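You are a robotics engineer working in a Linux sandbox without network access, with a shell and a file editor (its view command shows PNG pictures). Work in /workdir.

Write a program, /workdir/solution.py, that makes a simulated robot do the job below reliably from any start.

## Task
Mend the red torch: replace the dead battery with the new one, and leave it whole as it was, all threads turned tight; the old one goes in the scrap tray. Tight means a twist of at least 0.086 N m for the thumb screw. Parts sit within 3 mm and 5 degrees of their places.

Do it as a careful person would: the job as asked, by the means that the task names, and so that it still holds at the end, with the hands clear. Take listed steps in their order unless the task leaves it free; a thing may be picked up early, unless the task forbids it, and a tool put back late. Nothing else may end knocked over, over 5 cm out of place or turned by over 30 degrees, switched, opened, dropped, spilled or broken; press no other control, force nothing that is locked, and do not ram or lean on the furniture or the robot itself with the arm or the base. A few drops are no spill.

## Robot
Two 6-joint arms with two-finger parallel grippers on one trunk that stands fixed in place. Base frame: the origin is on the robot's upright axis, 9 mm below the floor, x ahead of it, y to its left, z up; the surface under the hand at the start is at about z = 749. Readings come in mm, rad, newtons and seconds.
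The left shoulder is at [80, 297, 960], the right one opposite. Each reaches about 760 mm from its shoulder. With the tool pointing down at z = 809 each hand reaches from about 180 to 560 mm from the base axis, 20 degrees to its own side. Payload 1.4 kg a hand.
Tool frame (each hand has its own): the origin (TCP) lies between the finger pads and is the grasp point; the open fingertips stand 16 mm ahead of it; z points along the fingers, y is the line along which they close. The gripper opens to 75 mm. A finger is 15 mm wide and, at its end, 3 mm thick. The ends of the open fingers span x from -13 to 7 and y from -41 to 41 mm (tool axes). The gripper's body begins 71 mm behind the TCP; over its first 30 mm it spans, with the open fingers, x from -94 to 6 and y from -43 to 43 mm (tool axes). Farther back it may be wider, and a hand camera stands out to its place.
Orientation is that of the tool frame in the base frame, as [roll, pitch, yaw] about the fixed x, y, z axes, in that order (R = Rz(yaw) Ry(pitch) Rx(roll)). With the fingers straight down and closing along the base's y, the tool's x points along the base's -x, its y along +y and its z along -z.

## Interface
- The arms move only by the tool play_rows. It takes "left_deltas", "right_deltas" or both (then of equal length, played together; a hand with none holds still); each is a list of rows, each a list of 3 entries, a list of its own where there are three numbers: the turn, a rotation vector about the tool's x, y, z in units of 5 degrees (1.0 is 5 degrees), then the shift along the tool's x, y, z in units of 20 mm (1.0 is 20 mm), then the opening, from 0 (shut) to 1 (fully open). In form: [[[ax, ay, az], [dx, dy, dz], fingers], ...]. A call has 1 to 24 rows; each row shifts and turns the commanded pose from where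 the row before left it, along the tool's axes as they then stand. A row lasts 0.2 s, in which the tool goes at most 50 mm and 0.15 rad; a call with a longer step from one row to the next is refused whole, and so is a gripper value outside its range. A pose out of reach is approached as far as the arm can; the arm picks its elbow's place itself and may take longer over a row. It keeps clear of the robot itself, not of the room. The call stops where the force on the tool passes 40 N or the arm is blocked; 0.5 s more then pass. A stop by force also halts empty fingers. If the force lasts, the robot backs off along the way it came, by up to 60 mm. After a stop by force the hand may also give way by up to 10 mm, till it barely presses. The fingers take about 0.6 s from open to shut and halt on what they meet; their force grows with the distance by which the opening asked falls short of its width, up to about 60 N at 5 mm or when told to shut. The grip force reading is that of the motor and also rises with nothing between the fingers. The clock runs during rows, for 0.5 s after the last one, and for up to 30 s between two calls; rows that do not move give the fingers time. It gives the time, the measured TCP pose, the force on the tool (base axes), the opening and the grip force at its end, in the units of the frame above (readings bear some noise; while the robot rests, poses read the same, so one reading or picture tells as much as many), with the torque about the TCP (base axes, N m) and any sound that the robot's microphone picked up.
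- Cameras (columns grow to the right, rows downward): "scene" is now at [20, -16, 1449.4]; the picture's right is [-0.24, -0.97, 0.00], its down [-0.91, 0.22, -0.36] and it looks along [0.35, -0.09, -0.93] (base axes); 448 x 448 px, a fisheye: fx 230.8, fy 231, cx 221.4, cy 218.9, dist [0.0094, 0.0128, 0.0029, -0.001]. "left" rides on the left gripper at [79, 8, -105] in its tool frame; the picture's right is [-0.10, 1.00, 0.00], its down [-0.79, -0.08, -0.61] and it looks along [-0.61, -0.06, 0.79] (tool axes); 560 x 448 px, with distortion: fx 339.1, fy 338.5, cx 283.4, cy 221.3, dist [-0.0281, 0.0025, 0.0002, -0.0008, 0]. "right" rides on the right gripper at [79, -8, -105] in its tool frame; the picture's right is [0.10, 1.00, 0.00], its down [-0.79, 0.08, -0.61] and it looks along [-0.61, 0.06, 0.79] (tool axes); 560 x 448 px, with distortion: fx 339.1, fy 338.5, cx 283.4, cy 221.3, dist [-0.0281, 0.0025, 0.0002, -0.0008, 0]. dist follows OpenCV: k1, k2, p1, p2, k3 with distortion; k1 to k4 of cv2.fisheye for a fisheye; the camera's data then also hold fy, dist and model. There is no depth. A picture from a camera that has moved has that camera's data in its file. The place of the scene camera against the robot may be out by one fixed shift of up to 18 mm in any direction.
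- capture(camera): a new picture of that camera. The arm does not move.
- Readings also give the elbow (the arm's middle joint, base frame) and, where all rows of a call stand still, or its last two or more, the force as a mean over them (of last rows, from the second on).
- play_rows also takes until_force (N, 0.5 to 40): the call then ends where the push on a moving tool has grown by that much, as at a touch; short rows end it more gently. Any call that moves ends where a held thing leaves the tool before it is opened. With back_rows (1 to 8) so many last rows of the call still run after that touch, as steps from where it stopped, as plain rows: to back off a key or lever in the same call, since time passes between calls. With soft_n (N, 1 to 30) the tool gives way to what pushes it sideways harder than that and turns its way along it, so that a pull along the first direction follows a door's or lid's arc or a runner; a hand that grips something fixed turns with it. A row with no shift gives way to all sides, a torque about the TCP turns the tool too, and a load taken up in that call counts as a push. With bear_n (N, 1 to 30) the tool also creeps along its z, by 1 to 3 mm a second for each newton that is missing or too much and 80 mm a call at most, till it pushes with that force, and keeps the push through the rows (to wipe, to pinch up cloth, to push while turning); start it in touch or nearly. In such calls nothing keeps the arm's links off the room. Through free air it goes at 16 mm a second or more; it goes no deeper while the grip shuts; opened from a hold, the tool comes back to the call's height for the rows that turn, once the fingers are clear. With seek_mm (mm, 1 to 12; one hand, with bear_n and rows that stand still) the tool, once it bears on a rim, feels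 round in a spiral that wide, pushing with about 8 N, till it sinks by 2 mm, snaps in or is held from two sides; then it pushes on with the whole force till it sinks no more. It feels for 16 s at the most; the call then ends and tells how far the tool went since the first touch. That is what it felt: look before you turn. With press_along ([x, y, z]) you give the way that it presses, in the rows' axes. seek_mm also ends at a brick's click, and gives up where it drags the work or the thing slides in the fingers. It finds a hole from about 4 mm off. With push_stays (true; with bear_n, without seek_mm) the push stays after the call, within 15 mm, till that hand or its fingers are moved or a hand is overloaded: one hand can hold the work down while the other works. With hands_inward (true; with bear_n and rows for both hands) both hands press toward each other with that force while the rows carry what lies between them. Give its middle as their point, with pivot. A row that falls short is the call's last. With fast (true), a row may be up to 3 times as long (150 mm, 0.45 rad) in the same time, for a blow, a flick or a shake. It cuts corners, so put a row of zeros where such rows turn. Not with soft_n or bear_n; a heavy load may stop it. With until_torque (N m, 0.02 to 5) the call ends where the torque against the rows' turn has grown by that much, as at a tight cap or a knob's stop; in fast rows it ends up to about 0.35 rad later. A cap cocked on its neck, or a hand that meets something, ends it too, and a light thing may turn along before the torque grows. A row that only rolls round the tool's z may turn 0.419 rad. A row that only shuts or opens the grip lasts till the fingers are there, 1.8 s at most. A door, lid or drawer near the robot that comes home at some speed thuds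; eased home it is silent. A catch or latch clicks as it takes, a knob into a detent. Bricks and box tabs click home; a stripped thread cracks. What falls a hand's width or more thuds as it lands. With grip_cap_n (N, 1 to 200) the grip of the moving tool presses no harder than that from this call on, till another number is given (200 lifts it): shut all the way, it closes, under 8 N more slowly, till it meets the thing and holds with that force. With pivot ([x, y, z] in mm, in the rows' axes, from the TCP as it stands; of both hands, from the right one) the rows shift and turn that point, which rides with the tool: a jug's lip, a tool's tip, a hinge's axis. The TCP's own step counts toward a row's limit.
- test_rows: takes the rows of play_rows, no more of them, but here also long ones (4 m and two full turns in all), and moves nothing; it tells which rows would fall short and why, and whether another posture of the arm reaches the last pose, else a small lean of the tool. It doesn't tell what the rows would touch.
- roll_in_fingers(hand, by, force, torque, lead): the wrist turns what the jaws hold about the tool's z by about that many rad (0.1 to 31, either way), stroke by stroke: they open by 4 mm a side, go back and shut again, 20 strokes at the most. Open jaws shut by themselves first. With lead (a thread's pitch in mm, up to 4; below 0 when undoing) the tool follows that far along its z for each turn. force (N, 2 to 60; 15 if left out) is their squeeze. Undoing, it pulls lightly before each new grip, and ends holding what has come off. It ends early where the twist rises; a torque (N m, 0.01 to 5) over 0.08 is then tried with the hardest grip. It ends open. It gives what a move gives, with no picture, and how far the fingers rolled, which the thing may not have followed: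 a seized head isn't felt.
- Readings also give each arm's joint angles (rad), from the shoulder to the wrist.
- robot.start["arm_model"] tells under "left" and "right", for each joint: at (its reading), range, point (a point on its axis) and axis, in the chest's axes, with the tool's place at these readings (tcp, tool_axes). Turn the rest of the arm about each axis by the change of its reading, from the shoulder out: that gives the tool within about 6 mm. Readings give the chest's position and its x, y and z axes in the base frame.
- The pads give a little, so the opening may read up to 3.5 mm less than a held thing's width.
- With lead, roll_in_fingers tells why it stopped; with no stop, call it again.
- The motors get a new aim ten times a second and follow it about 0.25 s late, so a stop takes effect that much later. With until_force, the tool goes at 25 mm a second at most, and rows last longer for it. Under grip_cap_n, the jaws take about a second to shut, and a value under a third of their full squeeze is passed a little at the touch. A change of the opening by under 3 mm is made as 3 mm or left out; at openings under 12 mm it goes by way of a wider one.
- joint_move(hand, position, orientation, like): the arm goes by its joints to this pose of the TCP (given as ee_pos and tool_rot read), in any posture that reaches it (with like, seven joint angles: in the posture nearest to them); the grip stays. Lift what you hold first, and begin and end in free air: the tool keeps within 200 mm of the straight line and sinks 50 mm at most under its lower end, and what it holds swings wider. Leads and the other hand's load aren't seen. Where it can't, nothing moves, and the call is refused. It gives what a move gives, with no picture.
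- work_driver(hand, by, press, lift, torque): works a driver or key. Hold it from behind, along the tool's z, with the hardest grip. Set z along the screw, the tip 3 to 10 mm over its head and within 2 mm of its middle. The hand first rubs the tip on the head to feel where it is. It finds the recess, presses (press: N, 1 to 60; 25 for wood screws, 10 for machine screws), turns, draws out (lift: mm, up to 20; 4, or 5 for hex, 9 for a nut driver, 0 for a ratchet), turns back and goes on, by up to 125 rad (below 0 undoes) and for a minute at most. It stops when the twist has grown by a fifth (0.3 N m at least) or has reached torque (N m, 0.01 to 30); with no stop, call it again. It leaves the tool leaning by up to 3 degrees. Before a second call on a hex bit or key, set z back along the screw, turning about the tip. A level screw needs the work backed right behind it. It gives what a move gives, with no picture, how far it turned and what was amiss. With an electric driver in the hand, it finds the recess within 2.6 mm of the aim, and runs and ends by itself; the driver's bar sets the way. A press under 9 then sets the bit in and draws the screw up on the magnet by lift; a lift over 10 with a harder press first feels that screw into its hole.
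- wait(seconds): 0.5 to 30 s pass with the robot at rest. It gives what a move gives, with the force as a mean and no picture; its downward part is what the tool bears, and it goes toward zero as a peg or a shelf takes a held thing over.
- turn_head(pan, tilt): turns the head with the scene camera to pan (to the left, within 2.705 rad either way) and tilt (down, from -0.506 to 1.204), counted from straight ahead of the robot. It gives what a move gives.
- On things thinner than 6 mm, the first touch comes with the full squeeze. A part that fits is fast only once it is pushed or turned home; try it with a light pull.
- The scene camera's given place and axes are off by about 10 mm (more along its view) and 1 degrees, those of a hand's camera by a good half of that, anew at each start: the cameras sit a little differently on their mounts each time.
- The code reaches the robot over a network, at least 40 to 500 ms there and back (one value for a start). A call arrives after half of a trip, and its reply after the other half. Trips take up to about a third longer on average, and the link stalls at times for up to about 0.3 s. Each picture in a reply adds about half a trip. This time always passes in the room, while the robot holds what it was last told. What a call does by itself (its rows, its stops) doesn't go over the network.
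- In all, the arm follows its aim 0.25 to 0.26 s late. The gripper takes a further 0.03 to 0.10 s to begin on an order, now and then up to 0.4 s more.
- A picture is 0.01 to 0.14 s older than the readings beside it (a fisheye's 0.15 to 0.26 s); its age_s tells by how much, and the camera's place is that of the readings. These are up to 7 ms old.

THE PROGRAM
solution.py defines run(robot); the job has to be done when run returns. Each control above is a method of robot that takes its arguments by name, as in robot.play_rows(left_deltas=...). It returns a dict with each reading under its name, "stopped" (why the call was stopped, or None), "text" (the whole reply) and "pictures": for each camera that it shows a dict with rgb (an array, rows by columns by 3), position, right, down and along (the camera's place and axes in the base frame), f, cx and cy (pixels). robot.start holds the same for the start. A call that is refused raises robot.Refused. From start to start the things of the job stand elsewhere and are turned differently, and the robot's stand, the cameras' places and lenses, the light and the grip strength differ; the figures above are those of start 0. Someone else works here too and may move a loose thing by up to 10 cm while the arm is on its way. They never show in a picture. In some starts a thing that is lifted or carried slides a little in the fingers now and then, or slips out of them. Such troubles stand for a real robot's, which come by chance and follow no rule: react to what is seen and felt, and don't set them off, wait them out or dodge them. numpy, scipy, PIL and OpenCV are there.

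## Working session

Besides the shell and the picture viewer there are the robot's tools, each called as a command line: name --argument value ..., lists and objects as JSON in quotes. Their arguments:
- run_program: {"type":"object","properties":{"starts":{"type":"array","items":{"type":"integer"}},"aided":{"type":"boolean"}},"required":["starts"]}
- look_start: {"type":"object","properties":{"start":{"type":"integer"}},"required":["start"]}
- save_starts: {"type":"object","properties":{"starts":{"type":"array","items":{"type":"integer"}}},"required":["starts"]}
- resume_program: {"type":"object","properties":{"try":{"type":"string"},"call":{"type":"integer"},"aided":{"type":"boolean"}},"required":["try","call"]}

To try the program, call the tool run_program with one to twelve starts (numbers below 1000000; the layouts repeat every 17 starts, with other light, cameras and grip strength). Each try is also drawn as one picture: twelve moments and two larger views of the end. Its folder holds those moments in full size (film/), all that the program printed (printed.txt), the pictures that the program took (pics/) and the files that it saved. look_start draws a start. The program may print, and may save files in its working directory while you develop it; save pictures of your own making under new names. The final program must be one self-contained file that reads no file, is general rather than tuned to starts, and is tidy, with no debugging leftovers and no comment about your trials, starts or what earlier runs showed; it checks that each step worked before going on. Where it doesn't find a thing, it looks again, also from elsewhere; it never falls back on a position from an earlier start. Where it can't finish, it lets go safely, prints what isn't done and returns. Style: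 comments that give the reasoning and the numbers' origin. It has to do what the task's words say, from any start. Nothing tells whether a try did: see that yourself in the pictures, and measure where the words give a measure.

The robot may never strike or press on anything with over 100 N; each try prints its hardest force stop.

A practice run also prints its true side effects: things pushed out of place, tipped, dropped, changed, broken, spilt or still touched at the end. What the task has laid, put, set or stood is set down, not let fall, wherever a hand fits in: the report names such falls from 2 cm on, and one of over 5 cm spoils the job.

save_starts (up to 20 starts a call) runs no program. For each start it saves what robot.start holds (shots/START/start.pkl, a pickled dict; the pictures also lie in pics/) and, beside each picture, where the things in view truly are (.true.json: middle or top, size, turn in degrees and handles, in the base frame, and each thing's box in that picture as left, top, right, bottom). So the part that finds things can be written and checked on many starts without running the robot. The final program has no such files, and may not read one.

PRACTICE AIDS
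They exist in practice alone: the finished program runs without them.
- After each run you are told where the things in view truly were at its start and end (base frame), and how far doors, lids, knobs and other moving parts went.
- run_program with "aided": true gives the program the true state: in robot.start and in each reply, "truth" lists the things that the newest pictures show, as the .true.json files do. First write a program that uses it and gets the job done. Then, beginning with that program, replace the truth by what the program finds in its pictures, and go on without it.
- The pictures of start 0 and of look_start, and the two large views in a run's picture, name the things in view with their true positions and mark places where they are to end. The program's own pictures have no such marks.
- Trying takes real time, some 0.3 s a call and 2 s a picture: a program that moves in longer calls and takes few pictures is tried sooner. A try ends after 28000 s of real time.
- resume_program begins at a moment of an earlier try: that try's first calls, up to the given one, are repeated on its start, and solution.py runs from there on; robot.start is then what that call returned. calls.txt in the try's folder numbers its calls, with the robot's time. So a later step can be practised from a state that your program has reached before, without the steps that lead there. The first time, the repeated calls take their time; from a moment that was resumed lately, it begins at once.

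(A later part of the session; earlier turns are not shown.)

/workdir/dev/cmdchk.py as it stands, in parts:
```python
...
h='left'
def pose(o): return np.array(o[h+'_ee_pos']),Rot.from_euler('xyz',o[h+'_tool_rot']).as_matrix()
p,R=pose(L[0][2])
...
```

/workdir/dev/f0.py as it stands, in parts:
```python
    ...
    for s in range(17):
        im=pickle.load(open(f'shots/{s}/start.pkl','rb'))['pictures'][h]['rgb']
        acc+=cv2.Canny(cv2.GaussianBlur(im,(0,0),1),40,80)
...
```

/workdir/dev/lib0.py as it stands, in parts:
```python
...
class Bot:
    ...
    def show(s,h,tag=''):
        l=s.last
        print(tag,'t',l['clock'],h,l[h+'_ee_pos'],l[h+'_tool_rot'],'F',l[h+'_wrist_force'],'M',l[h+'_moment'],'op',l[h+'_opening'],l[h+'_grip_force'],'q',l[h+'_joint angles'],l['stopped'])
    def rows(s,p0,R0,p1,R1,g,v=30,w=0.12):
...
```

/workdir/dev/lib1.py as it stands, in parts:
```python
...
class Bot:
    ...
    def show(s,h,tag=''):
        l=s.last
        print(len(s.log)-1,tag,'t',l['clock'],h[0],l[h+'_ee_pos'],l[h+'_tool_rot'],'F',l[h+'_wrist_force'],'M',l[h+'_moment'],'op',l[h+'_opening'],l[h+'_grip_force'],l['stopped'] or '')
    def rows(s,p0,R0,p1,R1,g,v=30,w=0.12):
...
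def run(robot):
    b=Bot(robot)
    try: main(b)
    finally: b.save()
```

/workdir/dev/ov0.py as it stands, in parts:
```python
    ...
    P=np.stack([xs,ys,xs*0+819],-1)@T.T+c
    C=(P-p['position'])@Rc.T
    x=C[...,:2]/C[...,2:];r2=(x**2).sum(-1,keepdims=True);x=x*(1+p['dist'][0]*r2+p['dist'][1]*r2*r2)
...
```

View /workdir/dev/m.png

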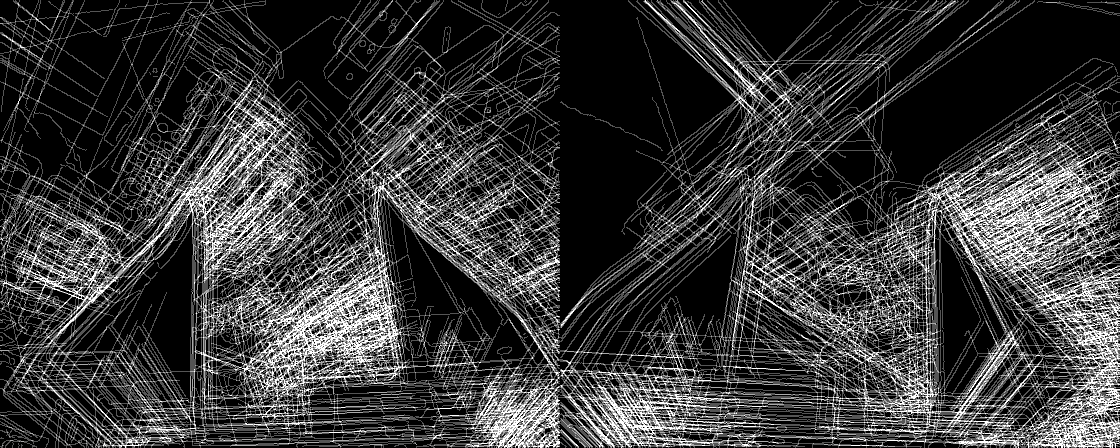

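```bash
cd /workdir && cat > src/10_geometry.py <<'E'
import itertools

import cv2
import numpy as np
from scipy.spatial import ConvexHull
from scipy.spatial.transform import Rotation

# ---------------------------------------------------------------------------------------------
# Poses are 4 x 4 matrices, lengths are mm, angles are degrees unless a name says otherwise.
# ---------------------------------------------------------------------------------------------

DEG = np.pi / 180
UP = np.array([0.0, 0.0, 1.0])


def shift(x=0.0, y=0.0, z=0.0):
    T = np.eye(4)
    T[:3, 3] = x, y, z
    return T


def turn(axis, degrees):
    i, j = {"x": (1, 2), "y": (2, 0), "z": (0, 1)}[axis]
    T = np.eye(4)
    T[i, i] = T[j, j] = np.cos(degrees * DEG)
    T[j, i] = np.sin(degrees * DEG)
    T[i, j] = -T[j, i]
    return T


def inv(T):
    out = np.eye(4)
    out[:3, :3] = T[:3, :3].T
    out[:3, 3] = -T[:3, :3].T @ T[:3, 3]
    return out


def from_vector(v):
    """The pose of six numbers: a shift in mm and a rotation vector in degrees."""
    T = shift(*v[:3])
    T[:3, :3] = cv2.Rodrigues(np.asarray(v[3:6], float) * DEG)[0]
    return T


def to_vector(T):
    return np.r_[T[:3, 3], Rotation.from_matrix(T[:3, :3]).as_rotvec() / DEG]


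def apply(T, points):
    return np.asarray(points, float) @ T[:3, :3].T + T[:3, 3]


def yaw_of(T):
    return np.arctan2(T[1, 0], T[0, 0]) / DEG


def lean_of(T):
    return np.arccos(np.clip(T[2, 2], -1, 1)) / DEG


def wrap(degrees):
    return (degrees + 180) % 360 - 180


def norm(v):
    return np.linalg.norm(v, axis=-1)


def unit(v):
    return v / (norm(v)[..., None] + 1e-12)


def ramp(v, zero, one):
    return np.clip((v - zero) / (one - zero), 0, 1)
E
cat > src/20_shapes.py <<'E'
# ---------------------------------------------------------------------------------------------
# Shapes: every thing is a union of coloured convex solids, so its outline can be predicted
# for any camera and fitted to the edges of a picture.
# ---------------------------------------------------------------------------------------------

ANY, RED, DARK, PALE, METAL, YELLOW, WOOD, SHADE, UNSURE = range(9)


class Solid:
    """The convex hull of some points. 'outline' and 'creases' weigh its two kinds of edge in a
    fit; with both at 0 it only hides what lies behind it."""

    def __init__(self, points, colour, outline=1.0, creases=0.0):
        self.points = np.asarray(points, float)
        self.colour, self.outline, self.creases = colour, outline, creases


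def box(xs, ys, zs, *style):
    return Solid(list(itertools.product(xs, ys, zs)), *style)


def ring(radius, corners=24):
    a = (np.arange(corners) + 0.5) * 2 * np.pi / corners
    # The corners stand out a little, so that the polygon straddles the circle.
    return radius * (1 + (np.pi / corners) ** 2 / 3) * np.c_[np.cos(a), np.sin(a)]


def post(x, y, radius, zs, *style, corners=24):
    return Solid([(x + u, y + v, z) for z in zs for u, v in ring(radius, corners)], *style)


def prism(outline, zs, *style):
    return Solid([(x, y, z) for z in zs for x, y in outline], *style)


class Shape:
    def __init__(self, solids):
        self.solids = solids
        self.points = np.vstack([s.points for s in solids])
        planes, edges, self.first = [], [], []
        point_count = 0
        for k, solid in enumerate(solids):
            hull = ConvexHull(solid.points)
            # The hull comes in triangles; those in one plane make one face.
            equations = hull.equations * [1, 1, 1, 0.01]
            same = norm(equations[:, None] - equations[None]) < 1e-4
            kept, face = np.unique(same.argmax(1), return_inverse=True)
            face = face + len(planes)
            self.first.append(len(planes))
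            planes.extend(hull.equations[kept])
            for a, (corners, neighbours) in enumerate(zip(hull.simplices, hull.neighbors)):
                for c, b in enumerate(neighbours):
                    if face[a] < face[b]:
                        edges.append((*(np.delete(corners, c) + point_count), face[a], face[b], k))
            point_count += len(solid.points)
        self.planes, self.edges = np.array(planes), np.array(edges)
        self.first.append(len(planes))
        self.colour, self.outline, self.creases = (
            np.array([getattr(s, key) for s in solids]) for key in ("colour", "outline", "creases"))
        self.middle = np.array([(s.points.min(0) + s.points.max(0)) / 2 for s in solids])
        self.radius = np.array([norm(s.points - m).max() for s, m in zip(solids, self.middle)])

    def cast(self, origin, rays):
        """Distance, colour and face normal where each unit ray first meets the shape."""
        distance = np.full(len(rays), np.inf)
        colour = np.full(len(rays), ANY)
        normal = np.zeros((len(rays), 3))
        to_middle = self.middle - origin
        near = norm(to_middle) ** 2 - (rays @ to_middle.T) ** 2 < self.radius ** 2
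        for k in np.flatnonzero(near.any(0)):
            which = np.flatnonzero(near[:, k])
            planes = self.planes[self.first[k]:self.first[k + 1]]
            slope = rays[which] @ planes[:, :3].T + 1e-12
            t = -(planes[:, :3] @ origin + planes[:, 3]) / slope
            entries = np.where(slope < 0, t, -np.inf)
            enter, leave = entries.max(1), np.where(slope > 0, t, np.inf).min(1)
            hit = (enter < leave) & (enter > 0) & (enter < distance[which])
            distance[which[hit]], colour[which[hit]] = enter[hit], self.colour[k]
            normal[which[hit]] = planes[entries[hit].argmax(1), :3]
        return distance, colour, normal


def cast(scene, rays):
    """Shape.cast for a list of (shape, its pose in the camera frame)."""
    distance = np.full(len(rays), np.inf)
    colour = np.full(len(rays), ANY)
    normal = np.zeros((len(rays), 3))
    for shape, T in scene:
        d, c, n = shape.cast(inv(T)[:3, 3], rays @ T[:3, :3])
        nearer = d < distance
        distance[nearer], colour[nearer], normal[nearer] = d[nearer], c[nearer], n[nearer] @ T[:3, :3].T
    return distance, colour, normal
E
cat > src/30_pictures.py <<'E'
# ---------------------------------------------------------------------------------------------
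# Pictures and their edges
# ---------------------------------------------------------------------------------------------

class Picture:
    """One picture with its lens, and for each pixel how well it fits each model colour."""

    def __init__(self, data):
        self.focal = np.array([data["f"], data.get("fy", data["f"])])
        self.centre = np.array([data["cx"], data["cy"]])
        self.dist = np.asarray(data["dist"], float)
        self.fisheye = data["model"] == "fisheye"
        self.stated = shift(*data["position"])
        self.stated[:3, :3] = Rotation.from_matrix(
            np.c_[data["right"], data["down"], data["along"]]).as_matrix()
        rgb = np.asarray(data["rgb"], np.float32)
        self.size = np.array(rgb.shape[1::-1])
        if not self.fisheye:
            # The neutral grey gripper always fills the middle of the bottom rows.
            grey = np.median(rgb[-10:, 200:360].reshape(-1, 3), axis=0) + 4
            rgb = rgb * np.clip(grey.mean() / grey, 0.75, 1.35)
        self.rgb = cv2.GaussianBlur(rgb.astype(np.float32), (0, 0), 0.6)
        self.fits = self.colour_fits(self.rgb)

    @staticmethod
    def colour_fits(rgb):
        """Chroma is judged apart from brightness, since the arms shade the work. Typical
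        (redness, yellowness): red case (0.55, 0), wood (0.14, 0.14), battery (0.07, 0.35)."""
        r, g, b = np.moveaxis(rgb, -1, 0)
        total = r + g + b + 30
        redness, yellowness = (r - g) / total, (g - b) / total
        neutral = ramp(redness, 0.3, 0.12) * ramp(yellowness, 0.15, 0.07)
        fits = np.ones((UNSURE + 1,) + r.shape, np.float32)
        fits[RED] = ramp(redness - np.maximum(yellowness, 0), 0.1, 0.28)
        fits[DARK] = neutral * ramp(total, 480, 300)
        fits[PALE] = ramp(redness, 0.25, 0.1) * ramp(yellowness, 0.25, 0.12) * ramp(total, 170, 320)
        fits[METAL] = ramp(redness, 0.4, 0.15) * ramp(yellowness, 0.14, 0.07)
        fits[YELLOW] = ramp(yellowness - 0.5 * np.abs(redness), 0.11, 0.19)
        fits[WOOD] = (ramp(yellowness, 0.04, 0.09) * ramp(redness, 0.03, 0.08)
                      * (1 - fits[RED]) * (1 - fits[YELLOW]))
        return fits

    def project(self, X):
        xy = X[..., :2] / np.maximum(X[..., 2:], 1e-3)
        r2 = (xy ** 2).sum(-1, keepdims=True) + 1e-12
        k = self.dist
        if self.fisheye:
            a = np.arctan(np.sqrt(r2))
            xy = xy * a * np.polyval([*k[::-1], 1], a * a) / np.sqrt(r2)
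        else:
            r2 = np.minimum(r2, 3)  # the polynomial only holds inside the picture
            tangential = np.array([k[3], k[2]])
            xy = (xy * (np.polyval([k[4], k[1], k[0], 1], r2) + 2 * (np.clip(xy, -2, 2) @ tangential)[..., None])
                  + r2 * tangential)
        return xy * self.focal + self.centre

    def rays(self, pixels):
        xy = ((np.asarray(pixels, float) - self.centre) / self.focal).reshape(-1, 1, 2)
        undistort = cv2.fisheye.undistortPoints if self.fisheye else cv2.undistortPoints
        xy = undistort(xy, np.eye(3), self.dist)[:, 0] if len(xy) else np.zeros((0, 2))
        return unit(np.c_[xy, np.ones(len(xy))])

    def shows(self, pixels, margin=4):
        return ((pixels > margin) & (pixels < self.size - 1 - margin)).all(-1)

    def sample(self, pixels):
        return cv2.remap(self.rgb, pixels.astype(np.float32), None, cv2.INTER_LINEAR,
                         borderMode=cv2.BORDER_REPLICATE)


def edge_fit(inner, outer, rgb_in, rgb_out, fit_in, fit_out, inner_outside):
    """How well two colours on either side of an edge agree with the model's, from 0 to 1."""
    light_in, light_out = rgb_in.max(-1) + 8, rgb_out.max(-1) + 8
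    contrast = ramp(norm(rgb_in - rgb_out) / (light_in + light_out), 0.02, 0.22)
    darker = np.isin(inner, (DARK, SHADE)).astype(int) - np.isin(outer, (DARK, SHADE))
    polarity = np.where(darker == 0, 1, ramp(darker * np.log(light_out / light_in), -0.1, 0.15))
    # Against an unknown background a strong colour must at least end at the edge.
    ends = np.where((outer == ANY) & np.isin(inner, (RED, YELLOW, WOOD)), 1 - 0.9 * inner_outside, 1)
    return contrast * polarity * ends * (0.05 + 0.95 * fit_in) * (0.15 + 0.85 * fit_out)


class Edges:
    """Points along the edges of one shape that a picture should show, and the picture's edges
    near each of them. 'scene' holds all that may hide them, the shape itself included."""

    SIDE = 2.5  # px from an edge to where its blur has died out

    def __init__(self, picture, shape, T, scene, spacing=4.0):
        self.picture = picture
        i, j, face_a, face_b, solid = shape.edges.T
        facing = shape.planes[:, :3] @ inv(T)[:3, 3] + shape.planes[:, 3] > 0
        sharp = (shape.planes[face_a, :3] * shape.planes[face_b, :3]).sum(1) < 0.75
        weight = np.where(facing[face_a] != facing[face_b], shape.outline[solid],
                          shape.creases[solid] * (facing[face_a] & sharp))
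        corners = apply(T, shape.points)
        weight = weight * (corners[i, 2] > 15) * (corners[j, 2] > 15)
        length = np.minimum(norm(picture.project(corners[i]) - picture.project(corners[j])), 900)
        ends = np.cumsum(length * (weight > 0))
        along = np.arange(spacing / 2, ends[-1], spacing)
        e = np.searchsorted(ends, along)
        share = ((ends[e] - along) / length[e])[:, None]
        points = shape.points[i[e]] * share + shape.points[j[e]] * (1 - share)
        X = apply(T, points)
        pixels = picture.project(X)
        tangent = unit(picture.project(X + 0.1 * unit(corners[j[e]] - corners[i[e]])) - pixels)
        across = np.c_[-tangent[:, 1], tangent[:, 0]]
        outward = (shape.planes[face_a[e], :3] + shape.planes[face_b[e], :3]) @ T[:3, :3].T
        across *= np.where(((picture.project(X + 0.1 * outward) - pixels) * across).sum(1) < 0, -1, 1)[:, None]
        keep = np.flatnonzero(picture.shows(pixels))

        # Four rays across each edge tell whether it is hidden and what lies on its two sides.
        steps = np.array([-self.SIDE, -0.3, 0.3, self.SIDE])[:, None, None]
        rays = picture.rays((pixels[keep] + steps * across[keep]).reshape(-1, 2))
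        distance, colour, normal = (a.reshape(4, len(keep), *a.shape[1:]) for a in cast(scene, rays))
        own = norm(X[keep])
        same_face = (normal[1] * normal[2]).sum(1) > 0.75
        good = ((distance[1:3].min(0) > own - 1.5) & (colour[1] == shape.colour[solid[e[keep]]])
                & (colour[0] == colour[1]) & (colour[2] == colour[3]) & (colour[2] != UNSURE)
                & ~((colour[1] == colour[2]) & same_face & (distance[2] < own + 6)))
        keep = keep[good]
        self.inner, self.outer = colour[1, good], colour[2, good]
        self.points, self.pixels, self.across = points[keep], pixels[keep], across[keep]
        # Between two faces of one colour an edge shows only by its shading.
        self.weight = weight[e[keep]] * np.where(self.inner == self.outer, 0.4, 1)
        self.source = i[e[keep]], j[e[keep]], share[keep]  #DEV

    def __len__(self):
        return len(self.points)

    def match(self, poses):
        """The mean agreement of the picture with these edges at each of many poses."""
        picture, out = self.picture, []
        for part in np.array_split(poses, 1 + len(poses) * len(self) // 200000):
            pixels = picture.project(self.points @ part[:, :3, :3].transpose(0, 2, 1) + part[:, None, :3, 3])
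            (u0, v0), (u1, v1) = (
                np.moveaxis(np.clip(np.rint(pixels + s * self.across), 0, picture.size - 1).astype(int), -1, 0)
                for s in (-self.SIDE, self.SIDE))
            fit = edge_fit(self.inner, self.outer, picture.rgb[v0, u0], picture.rgb[v1, u1],
                           picture.fits[self.inner, v0, u0], picture.fits[self.outer, v1, u1],
                           picture.fits[self.inner, v1, u1])
            out.append(fit @ self.weight / (self.weight.sum() + 1e-9))
        return np.concatenate(out)

    def search(self, reach):
        """Keeps the best four picture edges within 'reach' px of each point."""
        self.offsets = self.scores = np.zeros((len(self), 4))
        if not len(self):
            return self
        steps = np.arange(-reach - 3, reach + 3.1, 0.5)
        line = self.pixels[:, None] + steps[:, None] * self.across[:, None]
        tangent = (self.across[:, ::-1] * [1, -1])[:, None]
        rgb = sum(self.picture.sample(line + t * tangent) for t in (-1.2, 0, 1.2)) / 3
        slope = np.zeros(rgb.shape[:2])
        slope[:, 2:-2] = norm(rgb[:, 4:] - rgb[:, :-4])
        fits, rows = Picture.colour_fits(rgb), np.arange(len(self))
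        inner, outer = fits[self.inner, rows], fits[self.outer, rows]
        before, here, after = slope[:, 4:-6], slope[:, 5:-5], slope[:, 6:-4]
        score = edge_fit(self.inner[:, None], self.outer[:, None], rgb[:, :-10], rgb[:, 10:],
                         inner[:, :-10], outer[:, 10:], inner[:, 10:])
        # A real edge has most of its step within 2 px; a shadow's or a highlight's is softer.
        score *= ramp(here / (norm(rgb[:, 10:] - rgb[:, :-10]) + 1e-6), 0.38, 0.5)
        score *= (here > before) & (here >= after)
        peak = steps[5:-5] + 0.25 * np.clip((after - before) / (2 * here - before - after + 1e-9), -1, 1)
        best = np.argsort(-score * (1 - 0.5 * np.abs(steps[5:-5]) / reach), axis=1)[:, :4]
        self.offsets, self.scores = peak[rows[:, None], best], score[rows[:, None], best]
        return self

    def residuals(self, T, width):
        """For the shape at T: each point's distance in px from its likeliest picture edge, how
        far that edge is trusted, and how the distance changes with T @ from_vector(v)."""
        X = apply(T, self.points)
        pixels = self.picture.project(X)
        misses = ((pixels - self.pixels) * self.across).sum(1)[:, None] - self.offsets
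        trust = self.scores / (1 + (misses / width) ** 2) ** 2
        rows, best = np.arange(len(self)), trust.argmax(1)
        gradient = np.stack([((self.picture.project(X + 0.01 * axis) - pixels) * self.across).sum(1) * 100
                             for axis in T[:3, :3].T], axis=1)
        return misses[rows, best], trust[rows, best], np.c_[gradient, np.cross(self.points, gradient) * DEG]

    def agreement(self, T):
        """The share of the points that have a fitting picture edge within 1.2 px."""
        miss, trust, _ = self.residuals(T, 2.0)
        return float(self.weight @ ((np.abs(miss) < 1.2) & (trust > 0.12)) / (self.weight.sum() + 1e-9))
E
cat > dev/ba.py <<'E'
"""development: fit shape parameters and camera poses to many pictures"""
import sys,pickle,glob,os,json,numpy as np
for f in ('10_geometry','20_shapes','30_pictures'): exec(open(f'/workdir/src/{f}.py').read())
np.set_printoptions(precision=2,suppress=True,linewidth=170)
def toolpose(o,h):
    T=shift(*o[h+'_ee_pos']);T[:3,:3]=Rotation.from_euler('xyz',o[h+'_tool_rot']).as_matrix();return T
class V: pass
def mkview(pic,h,last,i,run=''):
    v=V();v.pic=Picture(pic);v.raw=pic['rgb'];v.h=h;v.i=i;v.run=run;v.last={k:x for k,x in last.items() if k!='pictures'}
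    if h!='scene':
        v.tool=toolpose(last,h);v.q=np.delete(last[h+'_joint angles'],2);v.open=last[h+'_opening']
    return v
def load(run,start=False,only=None):
    L=pickle.load(open(f'/workdir/{run}/log.pkl','rb'));last={};out=[]
    for i,(n,k,o) in enumerate(L):
        last={**last,**o}
        if only is not None and i not in only: continue
        if n=='capture' or start:
            for h,p in o.get('pictures',{}).items(): out.append(mkview(p,h,last,i,run))
    return out
class P(dict):
    """parameters: p(name, initial, sigma)"""
    def __init__(s): s.sig={};s.mean={};s.used=set()
    def __call__(s,n,v=0.,sig=2.):
        if n not in s.sig: s.setdefault(n,float(v));s.mean[n]=float(v);s.sig[n]=sig
        s.used.add(n);return s[n]
    def vec(s,n,v,sig):
        sig=np.broadcast_to(sig,len(v))
        return np.array([s(f'{n}.{i}',a,b) if b>0 else a for i,(a,b) in enumerate(zip(v,sig))],float)
    def pose(s,n,t,r): return from_vector(s.vec(n,[0]*6,np.r_[np.broadcast_to(t,3),np.broadcast_to(r,3)]))
    def track(s,f,*a):
        s.used=set();r=f(s,*a);return r,sorted(s.used)
    def show(s,skip=('v',),only=None):
        g={}
        for n in s.sig:
            if not n.startswith(skip) and (only is None or n.startswith(only)): g.setdefault(n.split('.')[0],[]).append('%.2f'%s[n]+('?' if s.sd.get(n,9)>0.5*s.sig[n] else ''))
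        print('; '.join(k+' '+','.join(v) for k,v in g.items()))
    def save(s,f): json.dump(dict(s),open(f,'w'))
    def load(s,f,skip=()):
        if os.path.exists(f): s.update({k:v for k,v in json.load(open(f)).items() if not (skip and k.startswith(skip))})
        return s
def adjust(p,shapes,scenef,views,reach,widths,spacing=4,free=None):
    """shapes: name -> f(p) list of solids; scenef(p,view) -> list of (shape name, T cam<-shape)"""
    S={};dep={}
    for n,f in shapes.items():
        so,dep[n]=p.track(f);S[n]=Shape(so)
    for v in views:
        sc,v.dep=p.track(scenef,v);v.scene=[(S[n],T) for n,T in sc];v.names=[n for n,T in sc]
        v.E=[Edges(v.pic,s,T,v.scene,spacing).search(reach) for s,T in v.scene]
    names=[n for n in p.sig if free is None or n.startswith(free)];idx={n:i for i,n in enumerate(names)}
    pts=lambda n:np.vstack([s.points for s in shapes[n](p)])
    for w in widths:
        H=np.diag([1/p.sig[n]**2 for n in names]);g=np.array([(p[n]-p.mean[n])/p.sig[n]**2 for n in names])
        X={n:pts(n) for n in shapes};dX={}
        for n in shapes:
            dX[n]={}
            for k in dep[n]:
                if k in idx: p[k]+=1e-3;dX[n][k]=(pts(n)-X[n])*1e3;p[k]-=1e-3
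        st=[]
        for v in views:
            sc=scenef(p,v);d={}
            for k in v.dep:
                if k in idx:
                    p[k]+=1e-3;d[k]=[];
                    for a,b in zip(sc,scenef(p,v)):
                        D=inv(a[1])@b[1];d[k].append(np.r_[D[:3,3],np.array([D[2,1],D[0,2],D[1,0]])/DEG]*1e3)
                    p[k]-=1e-3
            for m,((n,T),E) in enumerate(zip(sc,v.E)):
                if not len(E): continue
                i,j,s=E.source;E.points=X[n][i]*s+X[n][j]*(1-s)
                r,t,J=E.residuals(T,w);W=t*E.weight/1.0**2
                cols={}
                for k in d: cols[k]=J@d[k][m]
                for k,D in dX[n].items(): cols[k]=cols.get(k,0)+((D[i]*s+D[j]*(1-s))*J[:,:3]).sum(1)
                st.append(np.c_[r,W,E.weight])
                if not cols: continue
                ii=[idx[k] for k in cols];A=np.array(list(cols.values())).T
                H[np.ix_(ii,ii)]+=A.T@(A*W[:,None]);g[ii]+=A.T@(W*r)
        dx=-np.linalg.solve(H,g)
        for n,x in zip(names,dx): p[n]+=x
    p.sd=dict(zip(names,np.sqrt(np.diag(np.linalg.inv(H)))))
    st=np.vstack(st);print('reach',reach,'n',len(st),'wrms %.3f'%np.sqrt((st[:,0]**2*st[:,1]).sum()/st[:,1].sum()),'meanW %.3f'%(st[:,1].sum()/st[:,2].sum()))
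    for v in views: v.scene=[(S[n],T) for n,T in scenef(p,v)]
def coarse(p,shapes,scenef,v,keys,ranges,which=None):
    S={n:Shape(f(p)) for n,f in shapes.items()};sc=scenef(p,v);scene=[(S[n],T) for n,T in sc]
    G=np.array(list(itertools.product(*ranges)));x0=[p[k] for k in keys];poses=[]
    for g in G:
        for k,a,b in zip(keys,x0,g): p[k]=a+b
        poses.append([T for n,T in scenef(p,v)])
    poses=np.array(poses);tot=0;w=0
    for m,(s,T) in enumerate(scene):
        if which and sc[m][0] not in which: continue
        E=Edges(v.pic,s,T,scene,8)
        if len(E): tot=tot+E.match(poses[:,m])*E.weight.sum();w+=E.weight.sum()
    b=np.argmax(tot)
    for k,a,x in zip(keys,x0,G[b]): p[k]=a+(x if w else 0)
    return G[b],np.max(tot)/max(w,1e-9)
def draw(v,s=2,crop=None,g=0.8,rot=True):
    x0,y0,x1,y1=crop or (0,0,*v.pic.size)
    im=cv2.resize((255*(v.raw[y0:y1,x0:x1,::-1]/255.)**g).astype(np.uint8),None,fx=s,fy=s,interpolation=cv2.INTER_CUBIC)
    for E,(sh,T) in zip(v.E,v.scene):
        if not len(E): continue
        r,t,_=E.residuals(T,2.);u=(v.pic.project(apply(T,E.points))-[x0,y0]+.5)*s-.5
        for a,b,c in zip(u,r,t):
            cv2.circle(im,tuple(np.rint(a*16).astype(int)),12 if s<2 else 18,(0,255,0) if abs(b)<.6 and c>.12 else (0,255,255) if abs(b)<1.5 and c>.1 else (255,128,0),-1,cv2.LINE_AA,4)
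    if rot: im=im[::-1,::-1].copy()
    cv2.putText(im,f'{v.run[-8:]} {v.i}{v.h[0]}',(3,12),0,0.45,(0,255,255),1)
    return im
def tile(L,c,f='/workdir/dev/m.png'):
    H=max(i.shape[0] for i in L);W=max(i.shape[1] for i in L)
    L=[cv2.copyMakeBorder(i,0,H-i.shape[0],0,W-i.shape[1],0) for i in L]
    while len(L)%c: L.append(L[0]*0)
    cv2.imwrite(f,np.vstack([np.hstack(L[i:i+c]) for i in range(0,len(L),c)]))
E
cat > dev/fit_grip.py <<'E'
from ba import *
def finger(p,k):
    a=p.vec('tipN',[3.5,0,16],[2,0,0]);b=p.vec('tipF',[-3,0,16],[2,0,0]);th=p('tipT',2.2,1)
    c=p.vec('far1',[-10,0,11],[3,0,3]);e=p.vec('far2',[-68,0,-63],[8,0,0]);n=p.vec('near',[10,0,-63],[3,0,3])
    kink=p.vec('kink'+k,[3,7,-10],[4,3,4]);sh=p.vec('sh'+k,[7,22,-52 if k=='B' else -48],[4,4,4]);heel=p.vec('heel'+k,[10,23,-63],[4,4,4])
    n1=a+(n-a)*0.33;f1=c+(e-c)*0.3
    return [Solid([a,b,a+[0,th,0],b+[0,th,0],c,c+[0,th,0],n1,f1,kink,f1+[0,5,0]],DARK,1,0),
            Solid([n1,f1,kink,f1+[0,5,0],sh,n,heel,e,e+[0,20,0]],DARK,1,0)]
def rack(p):
    x=p('rackX',10,3);y=p('rackY',-33,3);z=p.vec('rackZ',[-63,-77],[3,0])
    return [box([x-8,x],[y,15],z,DARK,0,0)]
def palm(p):
    return [box([-94,p('palmX',-3,4)],[-41,41],[p('palmZ',-68,4),-110],DARK,1,0)]
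def mir(f): return lambda p:[Solid(s.points*[1,-1,1],s.colour,s.outline,s.creases) for s in f(p)]
A=lambda p:finger(p,'A')+rack(p);B=lambda p:finger(p,'B')
gshapes={'A+':A,'A-':mir(A),'B+':B,'B-':mir(B),'palm':palm}
def nominal(h):
    s=1 if h=='left' else -1
    r=np.array([-0.0978*s,0.9952,0]);a=np.array([-0.6091,-0.0598*s,0.7908])
    T=shift(*([79.26,7.03,-103.7] if s>0 else [79.62,-7.62,-104.95]));T[:3,:3]=Rotation.from_matrix(np.c_[r,np.cross(a,r),a]).as_matrix();return T
def mount(p,v): return nominal(v.h)@p.pose(f'm{v.start}{v.h[0]}',4,.6)
def gscene(p,v):
    C=inv(mount(p,v));o=v.open/2+p('gap',0,0.3)
    a,b=('A+','B-') if v.h=='left' else ('B+','A-')
    return [(a,C@shift(0,o)),(b,C@shift(0,-o)),('palm',C)]
if __name__=='__main__':
    views=[]
    for f in sorted(glob.glob('/workdir/shots/*/start.pkl')):
        d=pickle.load(open(f,'rb'))
        for h in ('left','right'):
            v=mkview(d['pictures'][h],h,d,0);v.start=v.run=f.split('/')[-2];views.append(v)
    p=P().load('/workdir/dev/grip.json')
    for v in views:
        if f'm{v.start}{v.h[0]}.0' not in p:
            gscene(p,v);print(v.start,coarse(p,gshapes,gscene,v,[f'm{v.start}{v.h[0]}.{i}' for i in range(3)],[np.arange(-10,10.1,1),np.arange(-10,10.1,1.25),np.arange(-10,10.1,2.5)]))
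    for v in load('runs/004_start0'):
        if v.open<70 or v.i in (49,61,65,71,102,110,120): v.start='0';views.append(v)
    for reach,w in ((14,[8,6,4]),(10,[4,3,2]),(6,[2,2,1.5]),(4,[1.5,1,1]),(4,[1,1,1])): adjust(p,gshapes,gscene,views,reach,w)
    p.show(('m',));p.save('/workdir/dev/grip.json')
    for h in 'lr':
        M=np.array([[p[f'm{s}{h}.{i}'] for i in range(6)] for s in sorted({v.start for v in views})]);print(M.mean(0),M.std(0),M[0])
    tile([draw(views[i],1.4,(0,150,560,448),.6) for i in (0,3,6,-1,-3,-4,-8,-10)],2)
E
cd dev; time python3 fit_grip.py | tail -22
```

```text
3 (array([ 0.  , -3.75,  0.  ]), np.float64(0.6896947494633434))
3 (array([-2.  ,  3.75,  7.5 ]), np.float64(0.5894912587377549))
4 (array([-3.  ,  3.75,  5.  ]), np.float64(0.6660263367639538))
4 (array([-1.,  0., 10.]), np.float64(0.5810627040190155))
5 (array([-3.  , -6.25, -2.5 ]), np.float64(0.7329921584709601))
5 (array([-6.  , -1.25, -5.  ]), np.float64(0.6949354633283445))
6 (array([-8.  ,  3.75, 10.  ]), np.float64(0.6464305031243888))
6 (array([  5.  ,  -1.25, -10.  ]), np.float64(0.7032403696312105))
7 (array([ 0. , 10. , -2.5]), np.float64(0.6682951452956843))
7 (array([ 1. ,  2.5, 10. ]), np.float64(0.6687251721745506))
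8 (array([-3. ,  0. , -2.5]), np.float64(0.7014246791820008))
8 (array([-7. ,  2.5,  0. ]), np.float64(0.6879163530194331))
9 (array([-1. ,  2.5,  0. ]), np.float64(0.7028484198736544))
9 (array([-7., -5.,  0.]), np.float64(0.6803140185525464))
reach 14 n 14040 wrms 0.722 meanW 0.849
reach 10 n 14640 wrms 0.443 meanW 0.818
reach 6 n 14677 wrms 0.360 meanW 0.791
reach 4 n 14671 wrms 0.285 meanW 0.737
reach 4 n 14662 wrms 0.282 meanW 0.738
gap 0.06; tipN 7.09; tipF -3.79; tipT 2.71; far1 -12.02,8.66; far2 -60.56; near 5.93?,-62.67?; kinkA 7.18,7.09,-11.42; shA 6.31,22.92,-49.19; heelA 3.84,24.54,-64.54; rackX 10.00?; rackY -33.00?; rackZ -63.00?; kinkB 7.14,7.55,-10.96; shB 7.16,24.89,-52.96; heelB 6.62,25.40,-60.83; palmX 2.16; palmZ -70.58
[-2.03 -0.04  0.23  0.56  0.42  0.13] [3.53 3.28 4.97 0.38 0.39 0.38] [ 3.89 -1.7  -3.7  -0.1   0.03  0.29]
[ 0.2  -0.4   1.24  0.59 -0.26 -0.23] [3.92 3.67 6.28 0.26 0.33 0.32] [ 4.36 -4.5  -2.49  0.28 -0.12  0.19]
real	0m23.810s
user	0m23.142s
sys	0m1.165s
```

View /workdir/dev/m.png

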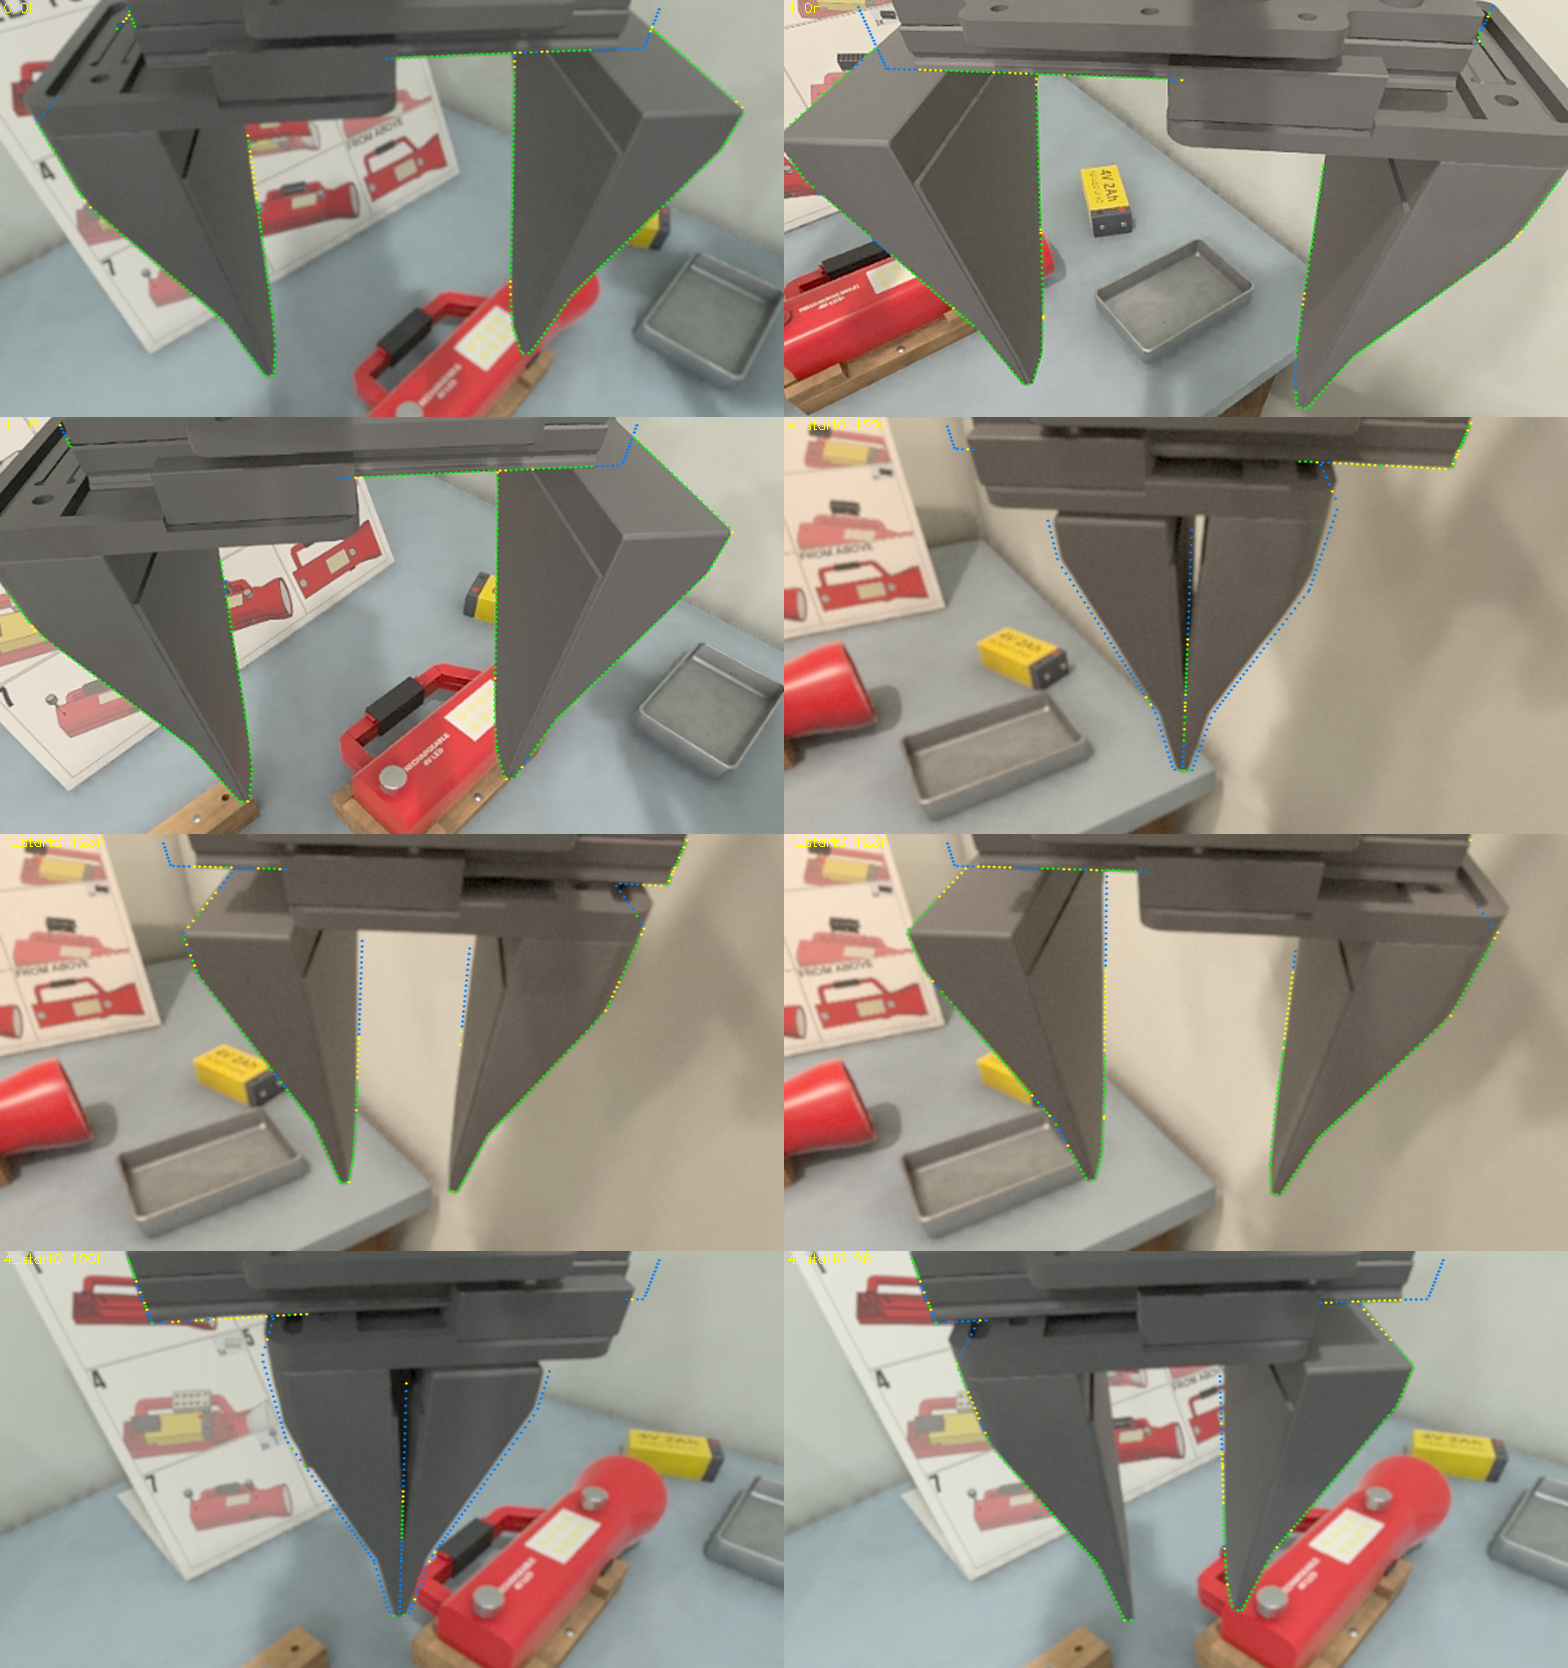

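```bash
cd /workdir/dev && python3 - <<'E'
s=open('fit_grip.py').read()
s=s.replace("e=p.vec('far2',[-68,0,-63],[8,0,0]);n=p.vec('near',[10,0,-63],[3,0,3])","e=p.vec('far2',[-62,1,-63],[8,1,0]);n=np.array([a[0],1,-61])")
s=s.replace("c=p.vec('far1',[-10,0,11],[3,0,3])","c=p.vec('far1',[-10,0,11],[3,0.3,3])").replace("[3.5,0,16],[2,0,0]","[6,0,16],[2,0,0]")
s=s.replace("""    x=p('rackX',10,3);y=p('rackY',-33,3);z=p.vec('rackZ',[-63,-77],[3,0])
    return [box([x-8,x],[y,15],z,DARK,0,0)]""","""    x=p.vec('rackX',[2,8],3);y=p('rackY',-33,3);z=p.vec('rackZ',[-62,-72],[3,0])
    return [Solid([(a,b,c) for a,b in ((x[0],y+2),(x[0]+2,y),(x[1],y),(x[1],22),(x[0],22)) for c in z],DARK,1,0),box([-20,x[1]],[-20,25],[z[0]-1,-75],UNSURE,0,0)]""")
s=s.replace("[-41,41]","np.array([-1,1])*p('palmY',40,2)").replace("v.open<70 or","5<v.open<70 or")
s=s.replace("p.pose(f'm{v.start}{v.h[0]}',4,.6)","p.pose(f'm{v.start}{v.h[0]}',[3.5,3.5,6],.35)")
open('fit_grip.py','w').write(s)
E
python3 fit_grip.py | tail -5;python3 fit_grip.py | tail -5
```

```text
reach 4 n 17861 wrms 0.235 meanW 0.776
reach 4 n 17901 wrms 0.233 meanW 0.777
tipN 5.79; tipF -4.79; tipT 2.79; far1 -14.25,-0.23,5.48; far2 -74.76,3.43; kinkA 6.87,7.02,-12.43; shA 6.63,22.68,-49.78; heelA 4.69,24.48,-58.74; rackX 1.00,7.85; rackY -35.48; rackZ -64.72; kinkB 6.69,7.09,-12.15; shB 6.79,24.60,-54.20; heelB 6.84,24.58,-62.36; palmX 0.05; palmY 42.59; palmZ -70.92; gap 0.38
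[-0.86 -0.3  -0.74 -0.06  0.02  0.04] [3.05 3.45 5.02 0.32 0.21 0.4 ] [ 4.11 -1.99 -4.58 -0.69  0.01  0.06]
[-0.47 -0.65  0.36  0.   -0.05 -0.07] [3.2  3.73 6.36 0.26 0.35 0.26] [ 3.35 -4.86 -3.33 -0.33  0.22  0.23]
reach 4 n 17860 wrms 0.232 meanW 0.783
reach 4 n 17875 wrms 0.231 meanW 0.785
tipN 5.82; tipF -4.95; tipT 2.78; far1 -15.33,-0.22,4.03; far2 -75.00,3.52; kinkA 6.99,6.99,-12.63; shA 6.70,22.73,-50.08; heelA 4.71,24.43,-60.70; rackX 1.57,7.95; rackY -35.53; rackZ -64.82; kinkB 6.75,7.07,-12.22; shB 6.81,24.62,-54.26; heelB 6.93,24.54,-62.44; palmX 0.18; palmY 42.58; palmZ -71.03; gap 0.41
[-0.88 -0.29 -0.84 -0.05  0.03  0.05] [3.02 3.45 5.02 0.32 0.22 0.4 ] [ 4.04 -1.97 -4.68 -0.67  0.03  0.05]
[-0.43 -0.64  0.25  0.01 -0.07 -0.07] [3.18 3.73 6.36 0.26 0.35 0.26] [ 3.42 -4.84 -3.44 -0.32  0.19  0.24]
```

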